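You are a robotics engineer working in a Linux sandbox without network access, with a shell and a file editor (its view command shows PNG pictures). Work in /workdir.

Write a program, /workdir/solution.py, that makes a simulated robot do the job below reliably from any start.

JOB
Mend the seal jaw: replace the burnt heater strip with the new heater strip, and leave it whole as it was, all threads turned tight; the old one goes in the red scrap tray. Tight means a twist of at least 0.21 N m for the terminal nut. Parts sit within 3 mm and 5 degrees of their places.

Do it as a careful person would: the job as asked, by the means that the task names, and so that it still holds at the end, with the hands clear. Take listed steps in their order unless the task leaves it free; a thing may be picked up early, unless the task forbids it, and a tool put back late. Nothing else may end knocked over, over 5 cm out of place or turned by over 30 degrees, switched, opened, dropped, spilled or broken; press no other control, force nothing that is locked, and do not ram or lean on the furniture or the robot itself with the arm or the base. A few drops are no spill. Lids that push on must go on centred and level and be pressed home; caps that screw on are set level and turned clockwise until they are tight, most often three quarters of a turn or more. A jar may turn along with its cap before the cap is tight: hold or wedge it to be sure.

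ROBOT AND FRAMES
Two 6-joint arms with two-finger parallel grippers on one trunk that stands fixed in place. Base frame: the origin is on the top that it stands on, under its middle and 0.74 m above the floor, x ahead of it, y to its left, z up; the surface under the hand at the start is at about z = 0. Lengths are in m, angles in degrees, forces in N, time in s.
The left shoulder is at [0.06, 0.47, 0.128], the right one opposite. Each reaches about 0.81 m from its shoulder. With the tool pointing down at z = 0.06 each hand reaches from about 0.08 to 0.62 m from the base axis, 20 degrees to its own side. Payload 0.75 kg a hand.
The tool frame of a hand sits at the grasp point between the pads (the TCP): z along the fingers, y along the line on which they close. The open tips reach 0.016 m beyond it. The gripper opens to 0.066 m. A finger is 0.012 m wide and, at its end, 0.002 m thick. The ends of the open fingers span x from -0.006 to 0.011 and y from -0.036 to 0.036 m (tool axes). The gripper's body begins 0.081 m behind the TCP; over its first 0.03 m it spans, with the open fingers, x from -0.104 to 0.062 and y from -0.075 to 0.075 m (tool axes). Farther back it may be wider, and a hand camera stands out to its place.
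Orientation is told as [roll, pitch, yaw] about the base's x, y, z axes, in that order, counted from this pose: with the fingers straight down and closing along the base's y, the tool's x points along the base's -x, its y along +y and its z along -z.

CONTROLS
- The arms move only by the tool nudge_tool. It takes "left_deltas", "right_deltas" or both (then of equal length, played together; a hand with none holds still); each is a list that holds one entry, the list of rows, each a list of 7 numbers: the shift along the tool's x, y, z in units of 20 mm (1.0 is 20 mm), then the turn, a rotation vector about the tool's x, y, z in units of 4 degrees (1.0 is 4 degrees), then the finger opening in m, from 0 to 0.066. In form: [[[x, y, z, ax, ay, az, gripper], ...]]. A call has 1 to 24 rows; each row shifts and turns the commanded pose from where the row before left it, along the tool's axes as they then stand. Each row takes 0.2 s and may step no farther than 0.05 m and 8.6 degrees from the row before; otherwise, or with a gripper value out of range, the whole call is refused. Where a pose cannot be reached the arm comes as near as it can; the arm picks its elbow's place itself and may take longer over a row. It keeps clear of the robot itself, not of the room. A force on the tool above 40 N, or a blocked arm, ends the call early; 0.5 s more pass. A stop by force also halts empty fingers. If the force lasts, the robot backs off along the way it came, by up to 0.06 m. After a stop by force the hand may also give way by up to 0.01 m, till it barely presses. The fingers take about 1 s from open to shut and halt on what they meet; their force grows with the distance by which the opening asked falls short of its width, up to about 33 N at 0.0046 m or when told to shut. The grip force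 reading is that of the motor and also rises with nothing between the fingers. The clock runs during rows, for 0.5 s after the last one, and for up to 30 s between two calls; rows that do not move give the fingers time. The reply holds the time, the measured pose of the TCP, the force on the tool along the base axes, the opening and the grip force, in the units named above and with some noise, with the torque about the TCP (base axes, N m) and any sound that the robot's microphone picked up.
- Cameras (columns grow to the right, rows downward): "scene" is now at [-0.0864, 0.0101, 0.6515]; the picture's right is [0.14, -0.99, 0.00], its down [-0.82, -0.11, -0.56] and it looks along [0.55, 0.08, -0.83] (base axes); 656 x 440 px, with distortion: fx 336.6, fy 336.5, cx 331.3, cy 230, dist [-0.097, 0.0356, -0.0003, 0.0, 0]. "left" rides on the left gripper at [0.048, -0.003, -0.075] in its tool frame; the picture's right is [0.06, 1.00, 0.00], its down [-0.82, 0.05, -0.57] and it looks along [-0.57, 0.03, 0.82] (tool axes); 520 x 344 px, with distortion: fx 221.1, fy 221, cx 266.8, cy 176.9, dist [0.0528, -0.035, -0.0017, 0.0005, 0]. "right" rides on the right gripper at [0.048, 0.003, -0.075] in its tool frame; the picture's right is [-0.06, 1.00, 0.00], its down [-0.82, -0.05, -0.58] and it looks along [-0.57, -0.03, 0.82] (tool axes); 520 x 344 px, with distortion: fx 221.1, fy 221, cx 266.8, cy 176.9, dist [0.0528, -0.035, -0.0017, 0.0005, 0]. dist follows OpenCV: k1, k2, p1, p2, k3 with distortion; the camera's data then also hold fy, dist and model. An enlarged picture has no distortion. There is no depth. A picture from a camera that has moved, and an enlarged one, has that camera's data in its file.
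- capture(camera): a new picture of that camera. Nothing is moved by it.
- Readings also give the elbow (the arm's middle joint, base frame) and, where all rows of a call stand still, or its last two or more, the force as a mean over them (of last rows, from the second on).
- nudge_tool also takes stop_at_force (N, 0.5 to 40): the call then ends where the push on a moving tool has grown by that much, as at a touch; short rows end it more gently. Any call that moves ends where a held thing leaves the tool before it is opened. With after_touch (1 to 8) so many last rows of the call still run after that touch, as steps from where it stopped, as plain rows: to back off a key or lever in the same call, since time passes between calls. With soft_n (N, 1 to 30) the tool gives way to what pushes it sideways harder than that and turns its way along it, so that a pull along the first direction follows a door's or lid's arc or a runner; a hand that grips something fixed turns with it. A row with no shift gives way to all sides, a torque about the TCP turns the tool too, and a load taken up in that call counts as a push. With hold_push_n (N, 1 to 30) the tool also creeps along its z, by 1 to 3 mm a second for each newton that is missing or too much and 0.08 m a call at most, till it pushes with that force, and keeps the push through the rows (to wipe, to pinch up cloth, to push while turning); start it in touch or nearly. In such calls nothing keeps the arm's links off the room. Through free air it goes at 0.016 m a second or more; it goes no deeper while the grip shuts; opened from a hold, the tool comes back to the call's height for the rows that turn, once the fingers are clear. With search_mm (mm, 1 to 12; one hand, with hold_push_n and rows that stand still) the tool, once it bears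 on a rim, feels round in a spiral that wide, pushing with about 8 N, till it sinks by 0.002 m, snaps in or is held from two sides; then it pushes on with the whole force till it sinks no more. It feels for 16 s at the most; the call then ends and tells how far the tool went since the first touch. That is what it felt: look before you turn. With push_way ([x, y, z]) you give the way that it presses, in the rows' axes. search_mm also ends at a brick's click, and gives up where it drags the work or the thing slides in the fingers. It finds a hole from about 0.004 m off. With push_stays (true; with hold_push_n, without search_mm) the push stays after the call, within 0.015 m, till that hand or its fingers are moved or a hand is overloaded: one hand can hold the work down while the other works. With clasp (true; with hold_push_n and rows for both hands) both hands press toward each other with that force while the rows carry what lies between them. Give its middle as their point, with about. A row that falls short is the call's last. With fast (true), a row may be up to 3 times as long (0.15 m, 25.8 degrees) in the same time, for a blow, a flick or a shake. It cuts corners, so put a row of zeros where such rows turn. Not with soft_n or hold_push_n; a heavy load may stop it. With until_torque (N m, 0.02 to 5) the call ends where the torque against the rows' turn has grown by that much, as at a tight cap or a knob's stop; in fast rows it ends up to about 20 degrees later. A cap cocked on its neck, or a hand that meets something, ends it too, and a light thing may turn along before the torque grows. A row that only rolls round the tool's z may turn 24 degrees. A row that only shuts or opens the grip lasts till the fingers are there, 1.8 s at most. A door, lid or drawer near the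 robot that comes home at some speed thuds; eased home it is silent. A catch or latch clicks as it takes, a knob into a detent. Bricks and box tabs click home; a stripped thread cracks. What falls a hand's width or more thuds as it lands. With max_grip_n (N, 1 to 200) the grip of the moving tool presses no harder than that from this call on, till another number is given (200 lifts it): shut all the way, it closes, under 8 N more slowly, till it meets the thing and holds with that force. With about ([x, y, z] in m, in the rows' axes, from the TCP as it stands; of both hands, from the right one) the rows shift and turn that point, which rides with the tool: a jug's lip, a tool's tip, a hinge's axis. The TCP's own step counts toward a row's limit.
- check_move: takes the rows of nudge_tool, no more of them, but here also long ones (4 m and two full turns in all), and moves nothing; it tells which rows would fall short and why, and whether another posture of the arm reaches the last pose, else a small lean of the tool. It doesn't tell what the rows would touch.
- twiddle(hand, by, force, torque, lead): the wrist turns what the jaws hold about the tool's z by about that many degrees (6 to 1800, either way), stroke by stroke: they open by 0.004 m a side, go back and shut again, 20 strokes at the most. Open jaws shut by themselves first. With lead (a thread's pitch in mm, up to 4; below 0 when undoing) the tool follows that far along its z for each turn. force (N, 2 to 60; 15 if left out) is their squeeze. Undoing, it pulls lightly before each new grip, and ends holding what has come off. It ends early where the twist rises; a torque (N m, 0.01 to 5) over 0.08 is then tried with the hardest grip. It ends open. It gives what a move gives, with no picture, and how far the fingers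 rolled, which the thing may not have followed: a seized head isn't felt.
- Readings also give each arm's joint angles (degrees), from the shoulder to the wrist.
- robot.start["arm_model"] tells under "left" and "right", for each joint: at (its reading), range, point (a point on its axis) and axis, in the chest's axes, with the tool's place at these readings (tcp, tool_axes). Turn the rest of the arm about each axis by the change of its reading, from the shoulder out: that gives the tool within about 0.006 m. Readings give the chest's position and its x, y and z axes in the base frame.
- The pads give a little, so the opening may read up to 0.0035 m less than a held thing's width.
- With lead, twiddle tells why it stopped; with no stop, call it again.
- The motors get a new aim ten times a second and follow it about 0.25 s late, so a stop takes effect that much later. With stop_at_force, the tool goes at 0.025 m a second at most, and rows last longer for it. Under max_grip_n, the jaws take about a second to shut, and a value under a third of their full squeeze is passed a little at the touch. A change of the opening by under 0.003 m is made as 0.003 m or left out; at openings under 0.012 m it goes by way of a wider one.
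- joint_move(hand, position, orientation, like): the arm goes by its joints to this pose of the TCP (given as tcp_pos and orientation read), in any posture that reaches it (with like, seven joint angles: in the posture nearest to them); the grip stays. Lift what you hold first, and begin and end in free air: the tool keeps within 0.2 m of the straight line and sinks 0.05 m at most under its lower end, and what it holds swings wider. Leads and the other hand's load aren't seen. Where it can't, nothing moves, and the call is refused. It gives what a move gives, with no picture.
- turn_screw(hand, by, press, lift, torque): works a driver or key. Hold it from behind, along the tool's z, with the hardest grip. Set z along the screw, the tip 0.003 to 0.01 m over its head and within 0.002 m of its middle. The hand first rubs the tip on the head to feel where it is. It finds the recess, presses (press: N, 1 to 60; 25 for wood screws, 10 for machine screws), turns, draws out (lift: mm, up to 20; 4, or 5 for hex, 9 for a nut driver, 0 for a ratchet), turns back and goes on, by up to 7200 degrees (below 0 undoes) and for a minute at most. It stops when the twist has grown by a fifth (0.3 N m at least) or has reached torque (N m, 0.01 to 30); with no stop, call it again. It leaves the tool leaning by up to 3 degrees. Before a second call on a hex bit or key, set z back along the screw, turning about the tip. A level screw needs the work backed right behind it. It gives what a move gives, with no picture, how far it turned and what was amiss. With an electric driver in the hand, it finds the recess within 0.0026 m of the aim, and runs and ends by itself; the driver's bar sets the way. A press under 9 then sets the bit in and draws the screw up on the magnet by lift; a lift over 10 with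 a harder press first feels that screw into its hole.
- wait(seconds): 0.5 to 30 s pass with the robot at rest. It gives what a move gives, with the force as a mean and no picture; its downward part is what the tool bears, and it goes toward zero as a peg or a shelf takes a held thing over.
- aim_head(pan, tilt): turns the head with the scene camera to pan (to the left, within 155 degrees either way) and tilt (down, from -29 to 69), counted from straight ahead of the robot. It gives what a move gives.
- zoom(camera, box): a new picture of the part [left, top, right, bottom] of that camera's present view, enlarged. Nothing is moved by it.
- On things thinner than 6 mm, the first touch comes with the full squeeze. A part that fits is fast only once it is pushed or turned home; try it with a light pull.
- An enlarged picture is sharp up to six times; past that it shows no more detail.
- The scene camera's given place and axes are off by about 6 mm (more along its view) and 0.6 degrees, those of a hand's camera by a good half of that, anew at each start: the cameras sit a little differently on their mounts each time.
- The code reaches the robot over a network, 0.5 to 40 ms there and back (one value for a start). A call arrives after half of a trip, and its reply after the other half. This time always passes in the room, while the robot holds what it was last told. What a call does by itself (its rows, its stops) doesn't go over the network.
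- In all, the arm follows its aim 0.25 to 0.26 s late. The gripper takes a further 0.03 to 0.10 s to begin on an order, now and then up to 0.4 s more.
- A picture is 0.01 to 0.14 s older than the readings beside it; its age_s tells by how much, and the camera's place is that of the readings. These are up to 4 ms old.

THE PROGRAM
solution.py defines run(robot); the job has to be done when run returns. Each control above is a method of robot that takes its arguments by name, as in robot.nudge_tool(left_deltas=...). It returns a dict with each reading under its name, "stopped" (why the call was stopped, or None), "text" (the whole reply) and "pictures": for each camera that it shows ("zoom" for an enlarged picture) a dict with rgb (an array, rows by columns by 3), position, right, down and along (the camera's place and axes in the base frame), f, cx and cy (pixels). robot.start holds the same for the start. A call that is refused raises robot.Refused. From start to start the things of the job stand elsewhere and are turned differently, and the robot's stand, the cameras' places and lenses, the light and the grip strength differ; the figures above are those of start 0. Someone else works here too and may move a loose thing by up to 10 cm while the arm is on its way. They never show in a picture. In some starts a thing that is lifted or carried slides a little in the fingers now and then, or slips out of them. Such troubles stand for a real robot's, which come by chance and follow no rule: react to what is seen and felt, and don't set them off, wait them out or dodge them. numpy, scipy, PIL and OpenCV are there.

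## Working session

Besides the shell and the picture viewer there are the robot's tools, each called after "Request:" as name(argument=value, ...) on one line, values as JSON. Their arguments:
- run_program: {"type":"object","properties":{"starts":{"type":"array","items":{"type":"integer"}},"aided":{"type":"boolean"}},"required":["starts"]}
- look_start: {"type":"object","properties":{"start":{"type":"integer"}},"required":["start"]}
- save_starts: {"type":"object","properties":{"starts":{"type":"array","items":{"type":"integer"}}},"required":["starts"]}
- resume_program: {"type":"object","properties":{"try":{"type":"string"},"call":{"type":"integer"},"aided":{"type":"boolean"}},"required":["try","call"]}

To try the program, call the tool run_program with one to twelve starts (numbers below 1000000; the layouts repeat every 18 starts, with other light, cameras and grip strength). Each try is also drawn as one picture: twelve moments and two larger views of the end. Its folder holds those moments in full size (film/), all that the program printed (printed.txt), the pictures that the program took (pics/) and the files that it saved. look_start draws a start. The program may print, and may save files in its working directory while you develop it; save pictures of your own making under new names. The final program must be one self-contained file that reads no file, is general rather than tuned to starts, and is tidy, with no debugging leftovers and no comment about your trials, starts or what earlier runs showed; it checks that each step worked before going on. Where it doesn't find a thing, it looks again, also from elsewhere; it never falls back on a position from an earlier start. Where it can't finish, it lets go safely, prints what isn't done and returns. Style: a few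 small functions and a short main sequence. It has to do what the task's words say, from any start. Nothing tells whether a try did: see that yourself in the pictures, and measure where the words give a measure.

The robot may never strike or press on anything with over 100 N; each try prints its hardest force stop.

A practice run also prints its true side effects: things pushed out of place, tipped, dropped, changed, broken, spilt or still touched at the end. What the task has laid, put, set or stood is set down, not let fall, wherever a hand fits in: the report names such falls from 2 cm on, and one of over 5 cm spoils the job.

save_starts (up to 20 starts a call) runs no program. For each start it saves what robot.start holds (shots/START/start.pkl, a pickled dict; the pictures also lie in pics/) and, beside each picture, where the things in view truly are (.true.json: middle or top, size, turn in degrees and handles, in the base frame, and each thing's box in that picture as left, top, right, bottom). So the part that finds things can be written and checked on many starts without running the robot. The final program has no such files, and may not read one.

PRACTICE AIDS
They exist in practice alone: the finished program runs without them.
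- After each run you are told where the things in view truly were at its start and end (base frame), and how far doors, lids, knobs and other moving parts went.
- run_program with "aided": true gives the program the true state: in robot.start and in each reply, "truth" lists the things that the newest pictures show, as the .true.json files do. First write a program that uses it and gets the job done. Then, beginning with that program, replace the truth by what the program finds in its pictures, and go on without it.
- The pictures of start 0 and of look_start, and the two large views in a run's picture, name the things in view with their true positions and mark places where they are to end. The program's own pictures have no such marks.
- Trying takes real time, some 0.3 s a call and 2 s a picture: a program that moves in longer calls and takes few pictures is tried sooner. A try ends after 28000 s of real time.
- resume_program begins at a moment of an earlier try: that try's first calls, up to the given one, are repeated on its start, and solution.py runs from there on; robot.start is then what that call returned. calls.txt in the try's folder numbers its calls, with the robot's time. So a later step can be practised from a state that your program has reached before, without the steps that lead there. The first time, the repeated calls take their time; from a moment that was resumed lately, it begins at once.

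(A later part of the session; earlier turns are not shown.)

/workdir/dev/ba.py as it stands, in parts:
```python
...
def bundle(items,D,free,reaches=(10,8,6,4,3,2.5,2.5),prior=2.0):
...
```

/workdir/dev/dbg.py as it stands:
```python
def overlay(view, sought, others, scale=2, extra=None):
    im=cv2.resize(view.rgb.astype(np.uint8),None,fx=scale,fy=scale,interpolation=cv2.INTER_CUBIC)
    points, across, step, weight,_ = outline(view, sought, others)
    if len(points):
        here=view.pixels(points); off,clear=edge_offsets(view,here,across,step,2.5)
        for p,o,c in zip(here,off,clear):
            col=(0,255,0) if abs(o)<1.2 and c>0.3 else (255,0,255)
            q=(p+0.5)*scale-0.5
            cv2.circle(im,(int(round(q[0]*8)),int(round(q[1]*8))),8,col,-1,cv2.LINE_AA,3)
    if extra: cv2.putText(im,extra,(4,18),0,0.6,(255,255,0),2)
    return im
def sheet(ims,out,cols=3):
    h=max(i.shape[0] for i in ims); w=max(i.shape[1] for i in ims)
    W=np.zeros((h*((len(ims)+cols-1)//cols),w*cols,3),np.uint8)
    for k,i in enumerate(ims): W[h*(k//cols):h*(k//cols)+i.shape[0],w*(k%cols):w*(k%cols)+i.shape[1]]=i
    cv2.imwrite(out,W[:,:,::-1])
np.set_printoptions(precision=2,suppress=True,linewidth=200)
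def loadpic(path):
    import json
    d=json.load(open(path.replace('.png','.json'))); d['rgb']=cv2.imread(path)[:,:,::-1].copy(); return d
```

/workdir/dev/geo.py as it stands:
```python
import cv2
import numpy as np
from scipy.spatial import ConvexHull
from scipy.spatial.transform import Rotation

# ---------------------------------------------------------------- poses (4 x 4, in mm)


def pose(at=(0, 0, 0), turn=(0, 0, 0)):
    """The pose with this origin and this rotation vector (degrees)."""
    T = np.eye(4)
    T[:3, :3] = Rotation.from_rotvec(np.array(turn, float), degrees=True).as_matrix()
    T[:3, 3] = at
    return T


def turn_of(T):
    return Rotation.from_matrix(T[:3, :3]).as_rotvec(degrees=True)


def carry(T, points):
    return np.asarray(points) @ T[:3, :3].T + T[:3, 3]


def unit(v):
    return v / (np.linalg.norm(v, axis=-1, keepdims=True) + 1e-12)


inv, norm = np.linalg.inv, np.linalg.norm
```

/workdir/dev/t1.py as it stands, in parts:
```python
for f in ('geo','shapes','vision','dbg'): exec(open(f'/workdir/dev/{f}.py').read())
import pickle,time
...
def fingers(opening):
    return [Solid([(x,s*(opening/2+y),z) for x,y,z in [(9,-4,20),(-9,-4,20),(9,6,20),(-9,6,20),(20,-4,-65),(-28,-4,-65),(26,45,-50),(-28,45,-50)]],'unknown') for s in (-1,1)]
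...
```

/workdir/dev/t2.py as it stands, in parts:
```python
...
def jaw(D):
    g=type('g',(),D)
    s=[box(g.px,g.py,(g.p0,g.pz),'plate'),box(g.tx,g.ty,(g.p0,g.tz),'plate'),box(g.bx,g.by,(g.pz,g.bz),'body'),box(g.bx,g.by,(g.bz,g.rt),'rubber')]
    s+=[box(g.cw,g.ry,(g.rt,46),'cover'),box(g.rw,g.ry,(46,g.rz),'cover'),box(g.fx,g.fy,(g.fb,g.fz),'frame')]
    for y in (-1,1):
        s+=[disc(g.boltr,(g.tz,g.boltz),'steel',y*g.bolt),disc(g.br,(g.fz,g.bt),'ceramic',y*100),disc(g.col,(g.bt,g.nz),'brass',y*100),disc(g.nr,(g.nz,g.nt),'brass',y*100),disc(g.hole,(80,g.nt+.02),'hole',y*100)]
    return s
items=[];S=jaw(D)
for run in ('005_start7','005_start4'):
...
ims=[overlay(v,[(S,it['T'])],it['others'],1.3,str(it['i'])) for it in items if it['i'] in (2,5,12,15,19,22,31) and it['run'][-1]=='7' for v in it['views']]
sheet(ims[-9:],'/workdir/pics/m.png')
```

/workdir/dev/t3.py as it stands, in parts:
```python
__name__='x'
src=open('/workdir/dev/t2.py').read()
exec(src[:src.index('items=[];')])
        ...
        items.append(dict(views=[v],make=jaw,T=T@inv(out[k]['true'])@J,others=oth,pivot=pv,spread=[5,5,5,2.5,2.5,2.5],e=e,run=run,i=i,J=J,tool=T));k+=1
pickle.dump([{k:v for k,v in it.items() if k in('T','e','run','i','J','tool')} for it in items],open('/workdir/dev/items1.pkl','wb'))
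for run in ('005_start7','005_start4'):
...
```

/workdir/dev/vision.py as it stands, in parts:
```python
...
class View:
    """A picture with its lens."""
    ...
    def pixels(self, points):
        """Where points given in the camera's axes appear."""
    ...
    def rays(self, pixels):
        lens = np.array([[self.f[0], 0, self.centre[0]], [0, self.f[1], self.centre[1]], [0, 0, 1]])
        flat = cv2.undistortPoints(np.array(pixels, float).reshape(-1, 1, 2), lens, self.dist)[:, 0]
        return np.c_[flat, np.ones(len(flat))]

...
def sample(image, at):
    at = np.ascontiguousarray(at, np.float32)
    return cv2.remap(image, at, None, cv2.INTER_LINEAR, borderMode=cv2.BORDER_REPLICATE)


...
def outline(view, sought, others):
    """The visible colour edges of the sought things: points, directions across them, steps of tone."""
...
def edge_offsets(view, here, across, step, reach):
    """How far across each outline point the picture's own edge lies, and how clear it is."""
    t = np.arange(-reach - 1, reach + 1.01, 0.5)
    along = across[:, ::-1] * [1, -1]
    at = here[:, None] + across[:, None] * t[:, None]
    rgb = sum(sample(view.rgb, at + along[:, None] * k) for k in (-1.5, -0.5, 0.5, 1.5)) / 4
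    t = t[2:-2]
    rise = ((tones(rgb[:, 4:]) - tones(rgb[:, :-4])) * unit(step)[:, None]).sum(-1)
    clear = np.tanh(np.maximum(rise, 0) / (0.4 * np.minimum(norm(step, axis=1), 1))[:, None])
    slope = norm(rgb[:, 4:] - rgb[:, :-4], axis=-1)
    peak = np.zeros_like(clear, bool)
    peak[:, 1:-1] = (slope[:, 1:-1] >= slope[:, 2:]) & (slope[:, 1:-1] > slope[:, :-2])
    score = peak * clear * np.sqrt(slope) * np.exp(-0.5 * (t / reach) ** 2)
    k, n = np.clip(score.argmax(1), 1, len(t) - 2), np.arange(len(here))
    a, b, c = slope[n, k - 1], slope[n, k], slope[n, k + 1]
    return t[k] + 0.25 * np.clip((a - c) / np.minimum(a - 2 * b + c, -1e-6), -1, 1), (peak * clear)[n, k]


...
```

```bash
cd /workdir; python3 - <<'EOF'
s=open('dev/vision.py').read()
s=s.replace("    slope = norm(rgb[:, 4:] - rgb[:, :-4], axis=-1)\n","    light = (rgb / 255) ** GAMMA\n    slope = norm(light[:, 4:] - light[:, :-4], axis=-1)\n").replace("clear * np.sqrt(slope)","clear * slope ** 0.3").replace("TONES = ","GAMMA = 2.2\nTONES = ").replace("-1e-6), -1, 1)","-1e-9), -1, 1)")
open('dev/vision.py','w').write(s)
EOF
cat > dev/t4.py <<'EOF'
__name__='x'
src=open('/workdir/dev/t2.py').read()
exec(src[:src.index('items=[];')])
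D=pickle.load(open('/workdir/dev/ba2.pkl','rb'))
D.update(L_f=0,L_fy=0,L_cx=0,L_cy=0,L_k1=0,L_k2=0,L_bias=0)
items=pickle.load(open('/workdir/dev/items1.pkl','rb'))
for it in items: it.update(views=[View(it['e']['pic'])],make=jaw,others=[(fingers(66),it['tool'])],pivot=it['tool']@pose([0,0,-100]),spread=[5,5,5,2.5,2.5,2.5])
free=[k for k in D if k not in ('fw','fl','fz')]
for GAMMA in (2.2,):
    D2=bundle(items,D,free,reaches=(3,2.5,2.5,2.5,2.5,2.5))
    D2=bundle(items,D,[k for k in free if k[:2]!='L_' or k=='L_bias'],reaches=(3,2.5,2.5,2.5,2.5,2.5))
pickle.dump([{k:v for k,v in it.items() if k in('T','e','run','i','J','tool')} for it in items],open('/workdir/dev/items2.pkl','wb'))
# edge profile
import collections
for it in items[3:4]+items[25:26]+items[47:48]+items[69:70]:
    v=it['views'][0]; pts,across,step,weight,paint=outline(v,[(jaw(D2),it['T'])],it['others'])
    m=(np.sort(paint,0)[0]==0)&(np.sort(paint,0)[1]==1); sg=np.sign(step[m,0])[:,None]
    here=v.pixels(pts[m]); t=np.arange(-5,5.1,.5)
    print(sample(v.rgb,here[:,None]+(across[m]*sg)[:,None]*t[:,None])[:,:,1].mean(0).round())
EOF
time python3 dev/t4.py
```

```text
0.18968035644906775 {'px': (34.78, 0.08), 'py': (134.62, 0.18), 'pz': (6.98, 0.27), 'tx': (11.76, 0.08), 'ty': (155.87, 0.23), 'bx': (22.12, 0.05), 'by': (123.63, 0.12), 'bz': (33.02, 0.21), 'rw': (9.36, 0.03), 'ry': (83.05, 0.1), 'nz': (70.93, 0.16), 'col': (8.45, 0.31), 'bolt': (146.05, 0.2), 'boltr': (4.34, 0.07), 'boltz': (10.57, 0.52), 'fx': (22.22, 0.05), 'fy': (121.97, 0.1), 'nr': (14.68, 0.05), 'br': (8.35, 0.08), 'hole': (3.57, 0.04), 'tz': (9.19, 0.38), 'rz': (56.26, 0.11), 'cw': (16.93, 0.34), 'p0': (0.59, 0.33), 'nt': (80.49, 0.15), 'fb': (47.1, 0.22), 'rt': (36.58, 0.43), 'bt': (65.14, 0.21), 'L_f': (1.65, 0.31), 'L_fy': (0.21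, 0.19), 'L_cx': (-0.12, 0.2), 'L_cy': (-0.99, 0.33), 'L_k1': (-0.44, 0.29), 'L_k2': (0.07, 0.2), 'L_bias': (-0.39, 0.03)}
0.4477953299233656 {'px': (33.9, 0.08), 'py': (133.22, 0.18), 'pz': (8.33, 0.24), 'tx': (11.42, 0.1), 'ty': (154.81, 0.24), 'bx': (20.98, 0.07), 'by': (122.79, 0.14), 'bz': (31.05, 0.21), 'rw': (10.01, 0.04), 'ry': (83.87, 0.11), 'nz': (71.56, 0.17), 'col': (9.05, 0.28), 'bolt': (146.23, 0.2), 'boltr': (5.04, 0.06), 'boltz': (9.09, 0.46), 'fx': (21.54, 0.05), 'fy': (121.46, 0.11), 'nr': (14.91, 0.05), 'br': (9.09, 0.09), 'hole': (2.86, 0.05), 'tz': (8.38, 0.38), 'rz': (56.74, 0.12), 'cw': (18.69, 0.41), 'p0': (5.3, 0.44), 'nt': (81.28, 0.13), 'fb': (45.6, 0.22), 'rt': (36.29, 0.49), 'bt': (65.96, 0.2), 'L_bias': (0.7, 0.04)}
[ 84.  85.  85.  85.  86.  87.  88.  90.  91.  92.  96. 101. 106. 110. 114. 118. 122. 126. 128. 130. 131.]
[59. 59. 59. 59. 59. 59. 60. 61. 63. 65. 67. 70. 72. 75. 78. 82. 86. 90. 94. 97. 99.]
[ 89.  89.  88.  88.  88.  88.  87.  85.  84.  84.  88.  95. 103. 110. 115. 118. 119. 119. 120. 121. 122.]
[69. 70. 70. 71. 71. 72. 73. 74. 76. 77. 79. 81. 82. 83. 82. 81. 81. 83. 87. 91. 96.]
real	0m53.677s
user	1m26.534s
sys	0m1.009s
```

```bash
cd /workdir; cat > dev/t5.py <<'EOF'
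exec(open('/workdir/dev/geo.py').read())
import pickle
np.set_printoptions(precision=2,suppress=True,linewidth=200)
DOWN=np.diag([-1.,1,-1])
def tool(r,side):
    T=pose(np.array(r[side+'_tcp_pos'])*1000); T[:3,:3]=Rotation.from_euler('xyz',r[side+'_orientation'],degrees=True).as_matrix()@DOWN; return T
class Chain:
    def __init__(s,m,chest):
        use=[0,1,3,4,5,6]
        s.q0=np.array(m['at'])[use]; s.axes=unit(np.array(m['axis'])[use]); s.points=(np.array(m['point'])[use]+chest)*1000
        s.home=pose((np.array(m['tcp'])+chest)*1000); s.home[:3,:3]=Rotation.from_matrix(np.array(m['tool_axes']).T).as_matrix()
    def fk(s,q):
        T=np.eye(4); ax=[]; pt=[]
        for a,p,d in zip(s.axes,s.points,q-s.q0):
            ax.append(T[:3,:3]@a); pt.append(carry(T,p)); T=T@pose(p,a*d)@pose(-p)
        T=T@s.home; ax=np.array(ax)
        return T,np.c_[np.cross(ax,T[:3,3]-pt)*np.pi/180,ax].T
    def ik(s,G,q):
        for _ in range(10):
            T,J=s.fk(q); q=q+np.linalg.solve(J,np.r_[G[:3,3]-T[:3,3],turn_of(G@inv(T))])
        return q
if __name__=='__main__':
  for run in ('005_start7','005_start4'):
    d=pickle.load(open(f'/workdir/runs/{run}/log.pkl','rb')); prev=None
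    for i,e in enumerate(d['log']):
        if e['tag'] or (run[-1]=='4' and i>20 and not 27<i<47): continue
        s=e['cam']; ch=Chain(d['start']['arm_model'][s],d['start']['chest position'])
        q=np.array(e['last'][s+'_joint angles'])[[0,1,3,4,5,6]]; T=tool(e['last'],s)
        C=pose(e['cp']*1000); C[:3,:3]=e['cR']
        qm=ch.ik(T,q); qc=ch.ik(C,q)
        if prev is not None and (i<14 or 28<i<40): print(run[-1],s[0],i,'fkerr',ch.fk(q)[0][:3,3]-T[:3,3],'move',(qc-prev).round(1),'lag',qc-qm)
        prev=qc
EOF
python3 dev/t5.py
```

```text
7 r 3 fkerr [-0.27  0.29  0.16] move [ -0.    1.2   9.8   0.  -11.   -0. ] lag [-0.02  0.66  0.25 -0.08 -0.25  0.1 ]
7 r 4 fkerr [-0.23  0.09  0.29] move [ 3.4 -2.   6.9  0.  -4.9  3.4] lag [ 0.02 -0.89  0.3   0.   -0.22  0.32]
7 r 5 fkerr [-0.18  0.12  0.57] move [-3.4  3.4 -3.1 -0.  -0.3 -3.4] lag [ 0.14  0.65 -0.53 -0.03 -0.26 -0.05]
7 r 7 fkerr [-0.06  0.12  0.11] move [ 0.7  1.6 -2.4  0.   0.9  0.7] lag [ 0.19  0.64 -0.7   0.03  0.19  0.28]
7 r 8 fkerr [-0.17  0.12 -0.2 ] move [-1.4 -3.1  4.8 -0.  -1.6 -1.4] lag [ 0.04 -0.91  0.24 -0.09 -0.1   0.07]
7 r 9 fkerr [ 0.47 -0.2   0.1 ] move [ 0.7  1.5 -2.3  0.   0.8  0.7] lag [ 0.26  0.54 -0.52 -0.06  0.07  0.37]
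7 r 11 fkerr [ 0.29 -0.25  0.21] move [  0.   0.  -0.  -0.   0. -45.] lag [ 0.17  0.19  0.03  0.12 -0.14 -0.26]
7 r 12 fkerr [-0.42  0.03 -0.14] move [  0.   -0.5  -1.2  -0.    1.7 -45. ] lag [ 0.06 -0.25 -0.61  0.21  0.16 -0.49]
7 r 13 fkerr [-0.1   0.29  0.42] move [  3.8  10.3 -16.4   0.    6.1   3.8] lag [-0.03  0.57 -0.72  0.27  0.3  -0.07]
7 l 29 fkerr [-0.06  0.02  0.27] move [  0.    1.2   9.8   0.  -11.   -0. ] lag [ 0.06  0.46  0.23 -0.14 -0.3   0.28]
7 l 30 fkerr [ 0.18 -0.03  0.17] move [ 3.4 -2.   7.   0.  -4.9  3.4] lag [-0.14 -1.06  0.47  0.01 -0.44  0.16]
7 l 31 fkerr [0.07 0.13 0.11] move [-3.4  3.4 -3.1 -0.  -0.3 -3.4] lag [ 0.08  0.46 -0.26 -0.   -0.56  0.08]
7 l 33 fkerr [-0.01 -0.04  0.11] move [ 0.7  1.6 -2.4  0.   0.9  0.7] lag [ 0.11  0.58 -0.36 -0.06 -0.13  0.23]
7 l 34 fkerr [-0.44 -0.02  0.37] move [-1.4 -3.1  4.8 -0.  -1.7 -1.4] lag [-0.15 -1.05  0.63 -0.06 -0.58  0.07]
7 l 35 fkerr [-0.28  0.29 -0.57] move [ 0.7  1.5 -2.3  0.   0.8  0.7] lag [ 0.1   0.37 -0.15  0.   -0.22  0.3 ]
7 l 37 fkerr [0.15 0.4  0.04] move [  0.   0.  -0.  -0.   0. -45.] lag [ 0.08  0.36 -0.15  0.02 -0.11 -0.23]
7 l 38 fkerr [0.08 0.02 0.69] move [  0.   -0.5  -1.2  -0.    1.7 -45. ] lag [ 0.03 -0.17 -0.36  0.17  0.27 -0.52]
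7 l 39 fkerr [0.18 0.14 0.32] move [  3.8  10.3 -16.4   0.    6.1   3.8] lag [ 0.01  0.72 -0.94  0.17  0.54  0.09]
4 r 3 fkerr [ 0.56  0.29 -0.1 ] move [ -0.    2.    9.1   0.  -11.1  -0. ] lag [ 0.07  0.39  0.53  0.   -0.34 -0.13]
4 r 4 fkerr [ 0.01  0.07 -0.31] move [ 4.1 -1.4  5.8  0.  -4.4  4.1] lag [ 0.17 -0.82  0.5   0.09 -0.3  -0.06]
4 r 5 fkerr [ 0.42  0.19 -0.35] move [-4.1  3.2 -2.1 -0.  -1.1 -4.1] lag [-0.02  0.4  -0.35  0.11 -0.23 -0.36]
4 r 7 fkerr [ 0.22  0.05 -0.6 ] move [ 0.8  1.5 -2.   0.   0.5  0.8] lag [ 0.07  0.34 -0.13  0.09 -0.16 -0.06]
4 r 8 fkerr [ 0.17  0.17 -0.33] move [-1.6 -3.   4.  -0.  -1.  -1.6] lag [-0.11 -0.79  0.41  0.15 -0.24 -0.47]
4 r 9 fkerr [ 0.11  0.06 -0.25] move [ 0.8  1.5 -2.   0.   0.5  0.8] lag [ 0.12  0.3  -0.23  0.09 -0.01 -0.11]
4 r 11 fkerr [ 0.15  0.18 -0.04] move [ -0.   0.  -0.  -0.   0. -45.] lag [ 0.12  0.02  0.09  0.08 -0.24 -0.31]
4 r 12 fkerr [0.63 0.25 0.19] move [  0.   -0.6  -1.2  -0.    1.8 -45. ] lag [-0.16 -0.61 -0.35  0.3   0.09 -0.47]
4 r 13 fkerr [ 0.07 -0.1  -0.55] move [  4.1   9.4 -13.2   0.    3.7   4.1] lag [ 0.11  0.33 -0.29  0.33  0.    0.02]
4 l 29 fkerr [0.32 0.17 0.03] move [  0.    0.7  10.4   0.  -11.1  -0. ] lag [ 0.04  0.51  0.41  0.11 -0.43 -0.07]
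4 l 30 fkerr [ 0.15 -0.06 -0.15] move [ 3.5 -1.5  6.2  0.  -4.7  3.5] lag [-0.17 -0.72 -0.16  0.27 -0.1  -0.23]
4 l 31 fkerr [ 0.21 -0.1   0.33] move [-3.5  2.7 -2.2 -0.  -0.5 -3.5] lag [-0.04  0.51 -0.59  0.22 -0.15 -0.49]
4 l 33 fkerr [0.   0.24 0.35] move [ 0.5  1.8 -2.8 -0.   1.1  0.5] lag [ 0.09  0.53 -0.54  0.19  0.09 -0.06]
4 l 34 fkerr [ 0.25 -0.22 -0.04] move [-1.  -3.5  5.6  0.  -2.1 -1. ] lag [-0.26 -1.06  0.41  0.24 -0.34 -0.53]
4 l 35 fkerr [ 0.13 -0.01 -0.25] move [ 0.5  1.7 -2.7 -0.   1.   0.5] lag [ 0.18  0.43 -0.3   0.19 -0.04 -0.06]
4 l 37 fkerr [ 0.25  0.31 -0.35] move [  0.   0.  -0.  -0.   0. -45.] lag [ 0.16  0.42 -0.27  0.17  0.   -0.28]
4 l 38 fkerr [ 0.55  0.21 -0.21] move [  0.   -0.5  -1.2  -0.    1.7 -45. ] lag [ 0.02  0.01 -0.21  0.26 -0.12 -0.33]
4 l 39 fkerr [ 0.69  0.23 -0.74] move [  2.7  12.  -19.7   0.    7.8   2.7] lag [-0.04  0.4  -0.32  0.24  0.13  0.14]
```

```bash
cd /workdir
cat > dev/t6.py <<'EOF'
__name__='x'
exec(open('/workdir/dev/t5.py').read())
for run in ('005_start7','005_start4'):
  d=pickle.load(open(f'/workdir/runs/{run}/log.pkl','rb'))
  for side in ('right','left'):
    X=[];Y=[]
    for i,e in enumerate(d['log']):
        if e['tag'] or e['cam']!=side or (run[-1]=='4' and i>20 and not 27<i<47): continue
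        s=e['cam']; ch=Chain(d['start']['arm_model'][s],d['start']['chest position'])
        q=np.array(e['last'][s+'_joint angles'])[[0,1,3,4,5,6]]; T=tool(e['last'],s)
        C=pose(e['cp']*1000); C[:3,:3]=e['cR']
        qm=ch.ik(T,q); qc=ch.ik(C,q); J=ch.fk(qm)[1]
        tau=J[:3].T@np.array(e['last'][s+'_ft_force'])*180/np.pi/1000+J[3:].T@e['last'][s+'_wrist_torque']
        X.append(qc-qm);Y.append(tau)
    X=np.array(X);Y=np.array(Y)
    print(run,side,[ (np.polyfit(X[:,j],Y[:,j],1).round(2).tolist(), round(np.std(Y[:,j]-np.polyval(np.polyfit(X[:,j],Y[:,j],1),X[:,j])),2), round(np.std(Y[:,j]),2)) for j in range(6)])
EOF
python3 dev/t6.py | sed 's/np.float64//g'
```

```text
005_start7 right [([-0.51, 0.03], (0.29), (0.3)), ([0.1, 0.54], (1.36), (1.36)), ([-6.59, -0.15], (1.96), (3.6)), ([0.35, -0.03], (0.16), (0.16)), ([4.56, 0.68], (2.11), (2.39)), ([-0.07, 0.0], (0.03), (0.03))]
005_start7 left [([0.21, -0.05], (0.32), (0.32)), ([0.29, 0.34], (1.14), (1.16)), ([-5.58, 0.03], (1.26), (3.24)), ([0.02, -0.05], (0.13), (0.13)), ([3.94, 0.55], (1.66), (2.16)), ([-0.03, 0.0], (0.03), (0.03))]
005_start4 right [([-0.67, 0.05], (0.18), (0.19)), ([-0.53, 0.37], (0.98), (1.05)), ([-6.02, 0.56], (1.39), (2.73)), ([0.36, -0.0], (0.09), (0.11)), ([3.2, 0.62], (1.53), (1.62)), ([-0.08, -0.01], (0.02), (0.03))]
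005_start4 left [([0.02, -0.03], (0.31), (0.31)), ([1.02, 0.4], (1.3), (1.47)), ([-4.53, 0.53], (2.71), (3.55)), ([0.35, -0.08], (0.15), (0.15)), ([3.74, 0.7], (2.49), (2.6)), ([-0.06, -0.0], (0.02), (0.02))]
```

```bash
cd /workdir; cat > dev/arm0.py <<'EOF'
DOWN = np.diag([-1.0, 1.0, -1.0])
JOINTS = [0, 1, 3, 4, 5, 6]
def hand_at(at, yaw):
    T = pose(at, (0, 0, yaw)); T[:3, :3] = T[:3, :3] @ DOWN; return T
def gap(A, B):
    """Shift (mm) and turn (degrees), in base axes, that take pose A to pose B."""
    return np.r_[B[:3, 3] - A[:3, 3], turn_of(B @ inv(A))]
def shifted(T, d):
    return pose(T[:3, 3] + d[:3], d[3:] if len(d) > 3 else (0, 0, 0)) @ pose(-T[:3, 3]) @ T
class Arm:
    def __init__(self, robot, side):
        self.robot, self.side = robot, side
        model, chest = robot.start["arm_model"][side], np.array(robot.start["chest position"])
        self.rest = np.array(model["at"])[JOINTS]
        self.axes = unit(np.array(model["axis"])[JOINTS])
        self.points = (np.array(model["point"])[JOINTS] + chest) * 1000
        self.zero = pose((np.array(model["tcp"]) + chest) * 1000)
        self.zero[:3, :3] = Rotation.from_matrix(np.array(model["tool_axes"]).T).as_matrix()
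        self.q = self.rest
        self.note(robot.start)
        self.sent, self.grip = self.read, 66.0
        self.mount = inv(self.read) @ View(robot.start["pictures"][side]).told
        self.lag = np.array([[-0.15, -0.9, -0.45, -0.15, -0.3, -0.3], [0.15, 0.55, 0.4, 0.15, 0.25, 0.25]])
        self.err = np.eye(4)
    def chain(self, q):
        T, axes, points = np.eye(4), [], []
        for axis, point, angle in zip(self.axes, self.points, q - self.rest):
            axes.append(T[:3, :3] @ axis)
            points.append(carry(T, point))
            T = T @ pose(point, axis * angle) @ pose(-point)
        T = T @ self.zero
        return T, np.c_[np.cross(axes, T[:3, 3] - points) * np.pi / 180, axes].T
    def solve(self, goal, q):
        for _ in range(12):
            T, J = self.chain(q)
            step = np.linalg.solve(J, gap(T, goal)); q = q + np.clip(step, -15, 15)
            if abs(step).max() < 0.003: break
        return q
    def note(self, reply):
        self.reply = reply
        self.read = pose(np.array(reply[self.side + "_tcp_pos"]) * 1000)
        self.read[:3, :3] = Rotation.from_euler("xyz", reply[self.side + "_orientation"], degrees=True).as_matrix() @ DOWN
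        self.q = self.solve(self.read, np.array(reply[self.side + "_joint angles"])[JOINTS])
        self.opening = reply[self.side + "_opening"] * 1000
    def send(self, aims, **options):
        rows = []
        for aim in aims:
            d = inv(self.sent) @ aim; self.sent = aim
            rows.append([*map(float, np.r_[d[:3, 3] / 20, turn_of(d) / 4]), self.grip / 1000])
        for k in range(0, len(rows), 24):
            self.note(self.robot.nudge_tool(**{self.side + "_deltas": [rows[k:k + 24]]}, **options))
            if self.reply['stopped'] or 'out of reach' in self.reply['text']: print('!!', self.reply['stopped'], [l for l in self.reply['text'].split('\n') if 'reach' in l])
    def move(self, goal, step=35, hold=2, learn=0.5, relax=True):
        goal = goal @ inv(self.err)
        d, q, aims = gap(self.read, goal), self.q, []
        n = int(max(norm(d[:3]) / step, norm(d[3:]) / 6.5)) + 1
        for k in range(1, n + 1):
            before, q = q, self.solve(shifted(self.read, d * k / n), q)
            way = np.tanh((q - before) * n / 0.04)
            aims.append(self.chain(q + self.lag.mean(0) + way * (self.lag[1] - self.lag[0]) / 2)[0])
        start=self.q
        self.send(aims + aims[-1:] * hold + [self.chain(q + self.lag.mean(0))[0]] * relax)
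        for j in np.nonzero(abs(way) > 0.8)[0]:
            self.lag[int(way[j] > 0), j] += learn * np.clip(q[j] - self.q[j], -0.3, 0.3)
        self.dq=(q-start,q-self.q)
        return gap(self.read, goal)
    def fingers(self, opening, **options):
        self.grip = float(opening); self.send([self.sent] * 1, **options)
LOG=[]
def snap(arm,box=None,tag='',cam=None):
    robot=arm.robot; cam=cam or arm.side
    r=robot.capture(camera=cam) if box is None else robot.zoom(camera=cam,box=box)
    pic=list(r['pictures'].values())[0]
    LOG.append(dict(tag=tag,cam=cam,pic=pic,last={k:v for k,v in arm.reply.items() if k!='pictures'},mount=arm.mount,truth=r.get('truth')))
    return View(pic)
def dump(robot,**kw):
    import pickle; pickle.dump(dict(log=LOG,start=dict(robot.start),**kw),open('log.pkl','wb'))
np.set_printoptions(precision=2,suppress=True,linewidth=200)
EOF
cat dev/geo.py dev/shapes.py dev/vision.py dev/arm0.py > solution.py; cat >> solution.py <<'EOF'
def run(robot):
    R=Arm(robot,'right'); L=Arm(robot,'left')
    L.move(hand_at([250,360,250],0)); R.move(hand_at([250,-360,250],0))
    for A,y in ((L,300),):
        A.move(hand_at([170,y,100],0))
        for o in (66,44,20,0):
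            A.fingers(o); print(A.opening); snap(A,tag='f'); snap(A,[160,90,370,230],tag='fz')
        A.fingers(66)
    rng=np.random.default_rng(1)
    R.move(hand_at([250,-150,200],90))
    for hold in (1,3):
      for k in range(7):
        G=hand_at(np.array([250,-120,160])+rng.uniform(-25,25,3),90)
        out=[]
        for i in range(4):
            e=R.move(G,hold=hold); out.append(e[:3].round(1).tolist()+[round(float(norm(e[3:])),2)])
        print(hold,out)
      print(R.lag)
    dump(robot)
EOF
```

```text
(no output)
```

Request:
run_program(starts=[4], aided=true)

```text
start 4: the program ran to its end; ended at 93 s after 73 calls; force stops 0; side effects: none; picture: runs/006_start4/film.png
truly, at the start (base frame, m): new heater strip middle [0.311, -0.311, 0.005], turned -165.0 degrees; seal cover middle [0.25, -0.05, 0.047], turned -90.0 degrees; clamp frame middle [0.25, -0.05, 0.05], turned -90.0 degrees; terminal nut middle [0.25, 0.05, 0.073], turned -90.0 degrees; terminal nut middle [0.25, -0.15, 0.073], turned -90.0 degrees; red scrap tray top [0.36, 0.23, 0.004], turned -90.0 degrees; red scrap tray middle [0.36, 0.23, 0.015], turned -90.0 degrees; leaflet middle [0.58, -0.176, 0.133], turned -93.0 degrees
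truly, at the end (base frame, m): new heater strip middle [0.311, -0.311, 0.005], turned -165.0 degrees; seal cover middle [0.25, -0.05, 0.047], turned -90.0 degrees; clamp frame middle [0.25, -0.05, 0.05], turned -90.0 degrees; ceramic bush middle [0.25, 0.05, 0.06], turned -90.0 degrees; terminal nut middle [0.25, 0.05, 0.073], turned -90.0 degrees; terminal nut middle [0.25, -0.15, 0.073], turned -90.0 degrees; burnt heater strip middle [0.25, -0.05, 0.041], turned -90.0 degrees; red scrap tray top [0.36, 0.23, 0.004], turned -90.0 degrees; red scrap tray middle [0.36, 0.23, 0.015], turned -90.0 degrees; leaflet middle [0.58, -0.176, 0.133], turned -93.0 degrees
66.0
44.0
20.1
0.0
1 [[-1.0, -0.3, -0.3, 0.51], [-0.0, 0.0, 0.0, 0.17], [0.2, 0.4, -0.1, 0.22], [-0.0, 0.1, -0.1, 0.22]]
1 [[-0.3, 0.3, 1.2, 0.35], [-1.0, -0.3, 1.2, 0.2], [-0.8, 0.8, -0.0, 0.28], [-0.4, 0.3, -0.1, 0.1]]
1 [[-0.2, 0.5, 0.6, 0.14], [-0.6, -1.1, -1.6, 0.33], [-1.0, 0.5, -0.3, 0.24], [0.3, -0.0, 0.3, 0.32]]
1 [[-0.5, 0.6, 0.6, 0.24], [-0.0, 1.0, 0.3, 0.32], [0.4, 0.4, 0.2, 0.17], [-0.6, -0.0, 0.1, 0.22]]
1 [[0.3, 0.5, 0.7, 0.22], [-0.2, -1.0, -0.6, 0.28], [0.9, 0.3, 0.5, 0.14], [-0.2, -0.6, -0.2, 0.1]]
1 [[-0.7, -1.0, -0.0, 0.25], [-0.1, -0.1, 0.1, 0.22], [0.4, -0.1, 0.1, 0.14], [0.3, 0.6, -0.0, 0.22]]
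1 [[-0.0, 0.1, 1.5, 0.17], [-0.2, 0.7, -0.1, 0.22], [-0.1, 0.3, -0.2, 0.42], [-0.7, 0.1, 0.1, 0.22]]
[[-0.24 -1.09 -0.37  0.25 -0.1  -0.39]
 [ 0.05  0.41  0.36  0.52 -0.    0.  ]]
3 [[-0.2, 0.4, 1.2, 0.3], [0.3, -0.4, -1.7, 0.37], [-0.4, 0.1, 0.9, 0.17], [-0.3, -0.0, 0.0, 0.14]]
3 [[-0.4, 0.4, -0.1, 0.14], [-0.0, 0.1, -0.2, 0.14], [0.3, -0.3, -0.2, 0.24], [0.2, 0.0, -0.2, 0.22]]
3 [[-0.3, -0.6, 0.1, 0.1], [-0.2, -0.3, -0.0, 0.14], [0.4, 0.1, -0.2, 0.17], [-0.2, 0.1, 1.1, 0.14]]
3 [[-0.2, 0.5, -0.0, 0.1], [-0.6, -0.2, -0.0, 0.14], [0.2, -0.2, -0.7, 0.17], [0.6, -0.1, -0.3, 0.17]]
3 [[0.5, -0.0, 1.4, 0.17], [-0.3, -0.8, -1.3, 0.1], [0.0, -0.6, -0.6, 0.14], [0.4, 0.6, 0.7, 0.22]]
3 [[1.0, 0.2, -1.0, 0.22], [0.6, -0.3, 0.1, 0.22], [0.2, -0.3, -0.1, 0.22], [-1.1, 0.3, -0.0, 0.14]]
3 [[-0.5, 0.4, 0.1, 0.1], [-0.3, -0.5, 0.0, 0.1], [0.0, 0.7, -0.2, 0.22], [0.0, 0.7, -0.2, 0.22]]
[[-0.2  -1.06 -0.3   0.28 -0.34 -0.27]
 [ 0.02  0.3   0.54  0.42 -0.13  0.  ]]
```

```bash
cd /workdir; cat > dev/t7.py <<'EOF'
for f in ('geo','shapes','vision','dbg'): exec(open(f'/workdir/dev/{f}.py').read())
import pickle
d=pickle.load(open('/workdir/runs/006_start4/log.pkl','rb')); ims=[]
for i in (0,1,4,5):
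    im=d['log'][i]['pic']['rgb']; im=(255*(im/255.)**0.55).astype(np.uint8); im=cv2.resize(im,None,fx=2,fy=2,interpolation=cv2.INTER_CUBIC)
    for x in range(0,520,20): cv2.line(im,(x*2,0),(x*2,6 if x%100 else 687),(255,255,0),1); cv2.putText(im,str(x),(x*2+1,16),0,0.33,(255,0,0))
    for y in range(0,344,20): cv2.line(im,(0,y*2),(6 if y%100 else 1039,y*2),(255,255,0),1); cv2.putText(im,str(y),(8,y*2+4),0,0.33,(255,0,0))
    ims.append(im)
sheet(ims,'/workdir/pics/m.png',2); print(d['log'][0]['mount'].round(4).tolist())
EOF
python3 dev/t7.py
```

```text
[[0.0605, -0.8157, -0.5753, 49.0582], [0.9982, 0.049, 0.0354, -3.0925], [-0.0007, -0.5764, 0.8172, -74.8408], [0.0, 0.0, 0.0, 1.0]]
```

View /workdir/pics/m.png

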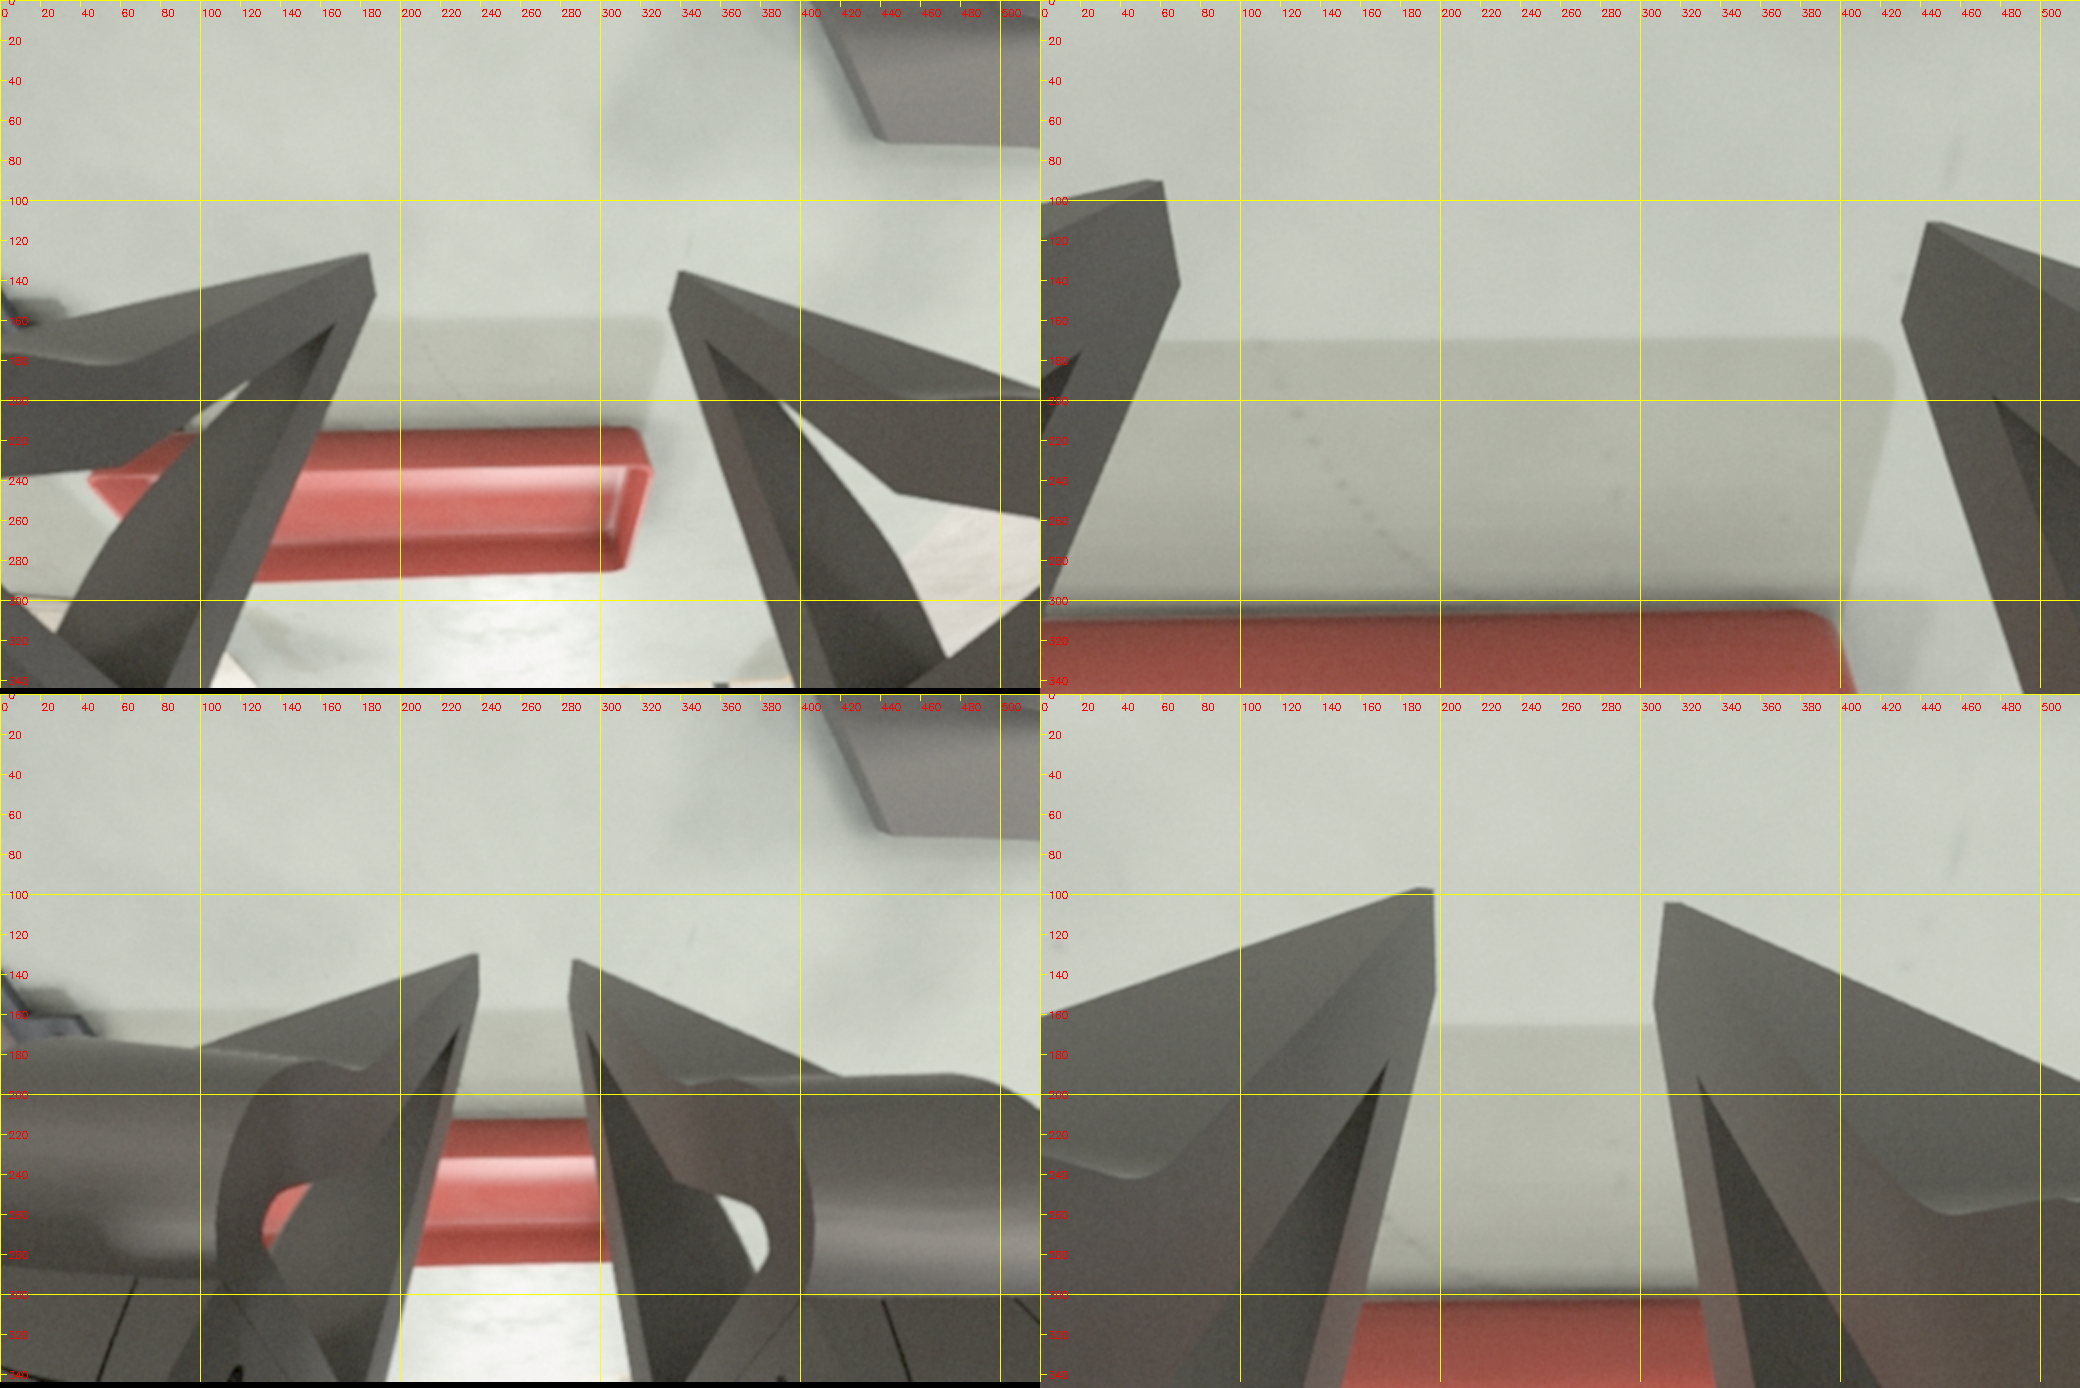

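```bash
cd /workdir; cat > dev/t7.py <<'EOF'
for f in ('geo','shapes','vision','dbg'): exec(open(f'/workdir/dev/{f}.py').read())
import pickle
from scipy.optimize import least_squares
d=pickle.load(open('/workdir/runs/006_start4/log.pkl','rb')); L=d['log']; M=L[0]['mount']
V=[View(e['pic']) for e in L]
pts={(1,66,-1):[(61,90),(70,142),(53,89)],(1,66,1):[(443,110.5),(430.5,160),(451,110.5)],(5,20.1,-1):[(196.5,97),(198,148),(188,96.5)],(5,20.1,1):[(312,104),(306.5,154.5),(320,104)]}
lines={(0,66,-1):[(104,344),(30,160)],(0,66,1):[(397,344),(520,194)],(4,20.1,-1):[(192,344),(96,177)],(4,20.1,1):[(316,344),(420,190)]}
def res(p):
    C=inv(pose(p[:3])@M); w,yi,t,xa,ya,xd,yd,wo=p[3:]; r=[]
    for (i,o,s),P in pts.items():
        X=np.array([(w,s*(o/2+yi),16),(-w,s*(o/2+yi),16),(wo,s*(o/2+t),16)]); r+=list((V[i].pixels(carry(C,X))-P).ravel())
    for (i,o,s),P in lines.items():
        for a,b,q in (((-w,yi,16),(xa,ya,-30),P[0]),((wo,t,16),(xd,yd,-30),P[1])):
            X=carry(C,np.array([(x,s*(o/2+y),z) for x,y,z in (a,b)])); n=unit(np.cross(X[0],X[1])); r.append(221*unit(V[i].rays([q]))[0]@n)
    return r
s=least_squares(res,[0,0,0,5,0,2,-12,0,12,25,5]); print(s.x,np.array(s.fun))
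EOF
python3 dev/t7.py
```

```text
[ -5.45   2.34   2.04   4.95  -0.1    1.3  -21.75   4.72  14.47  20.95   5.01] [ 0.58 -0.44 -0.11 -0.52  0.2  -0.25  0.4   0.61 -0.37  0.63  0.4   0.73  0.38  0.19 -0.57  0.26  0.7  -0.1   0.36 -0.29 -0.12 -0.45  0.45 -0.17 -0.96 -0.97 -0.85 -0.68 -1.01 -0.86 -1.15 -0.99]
```

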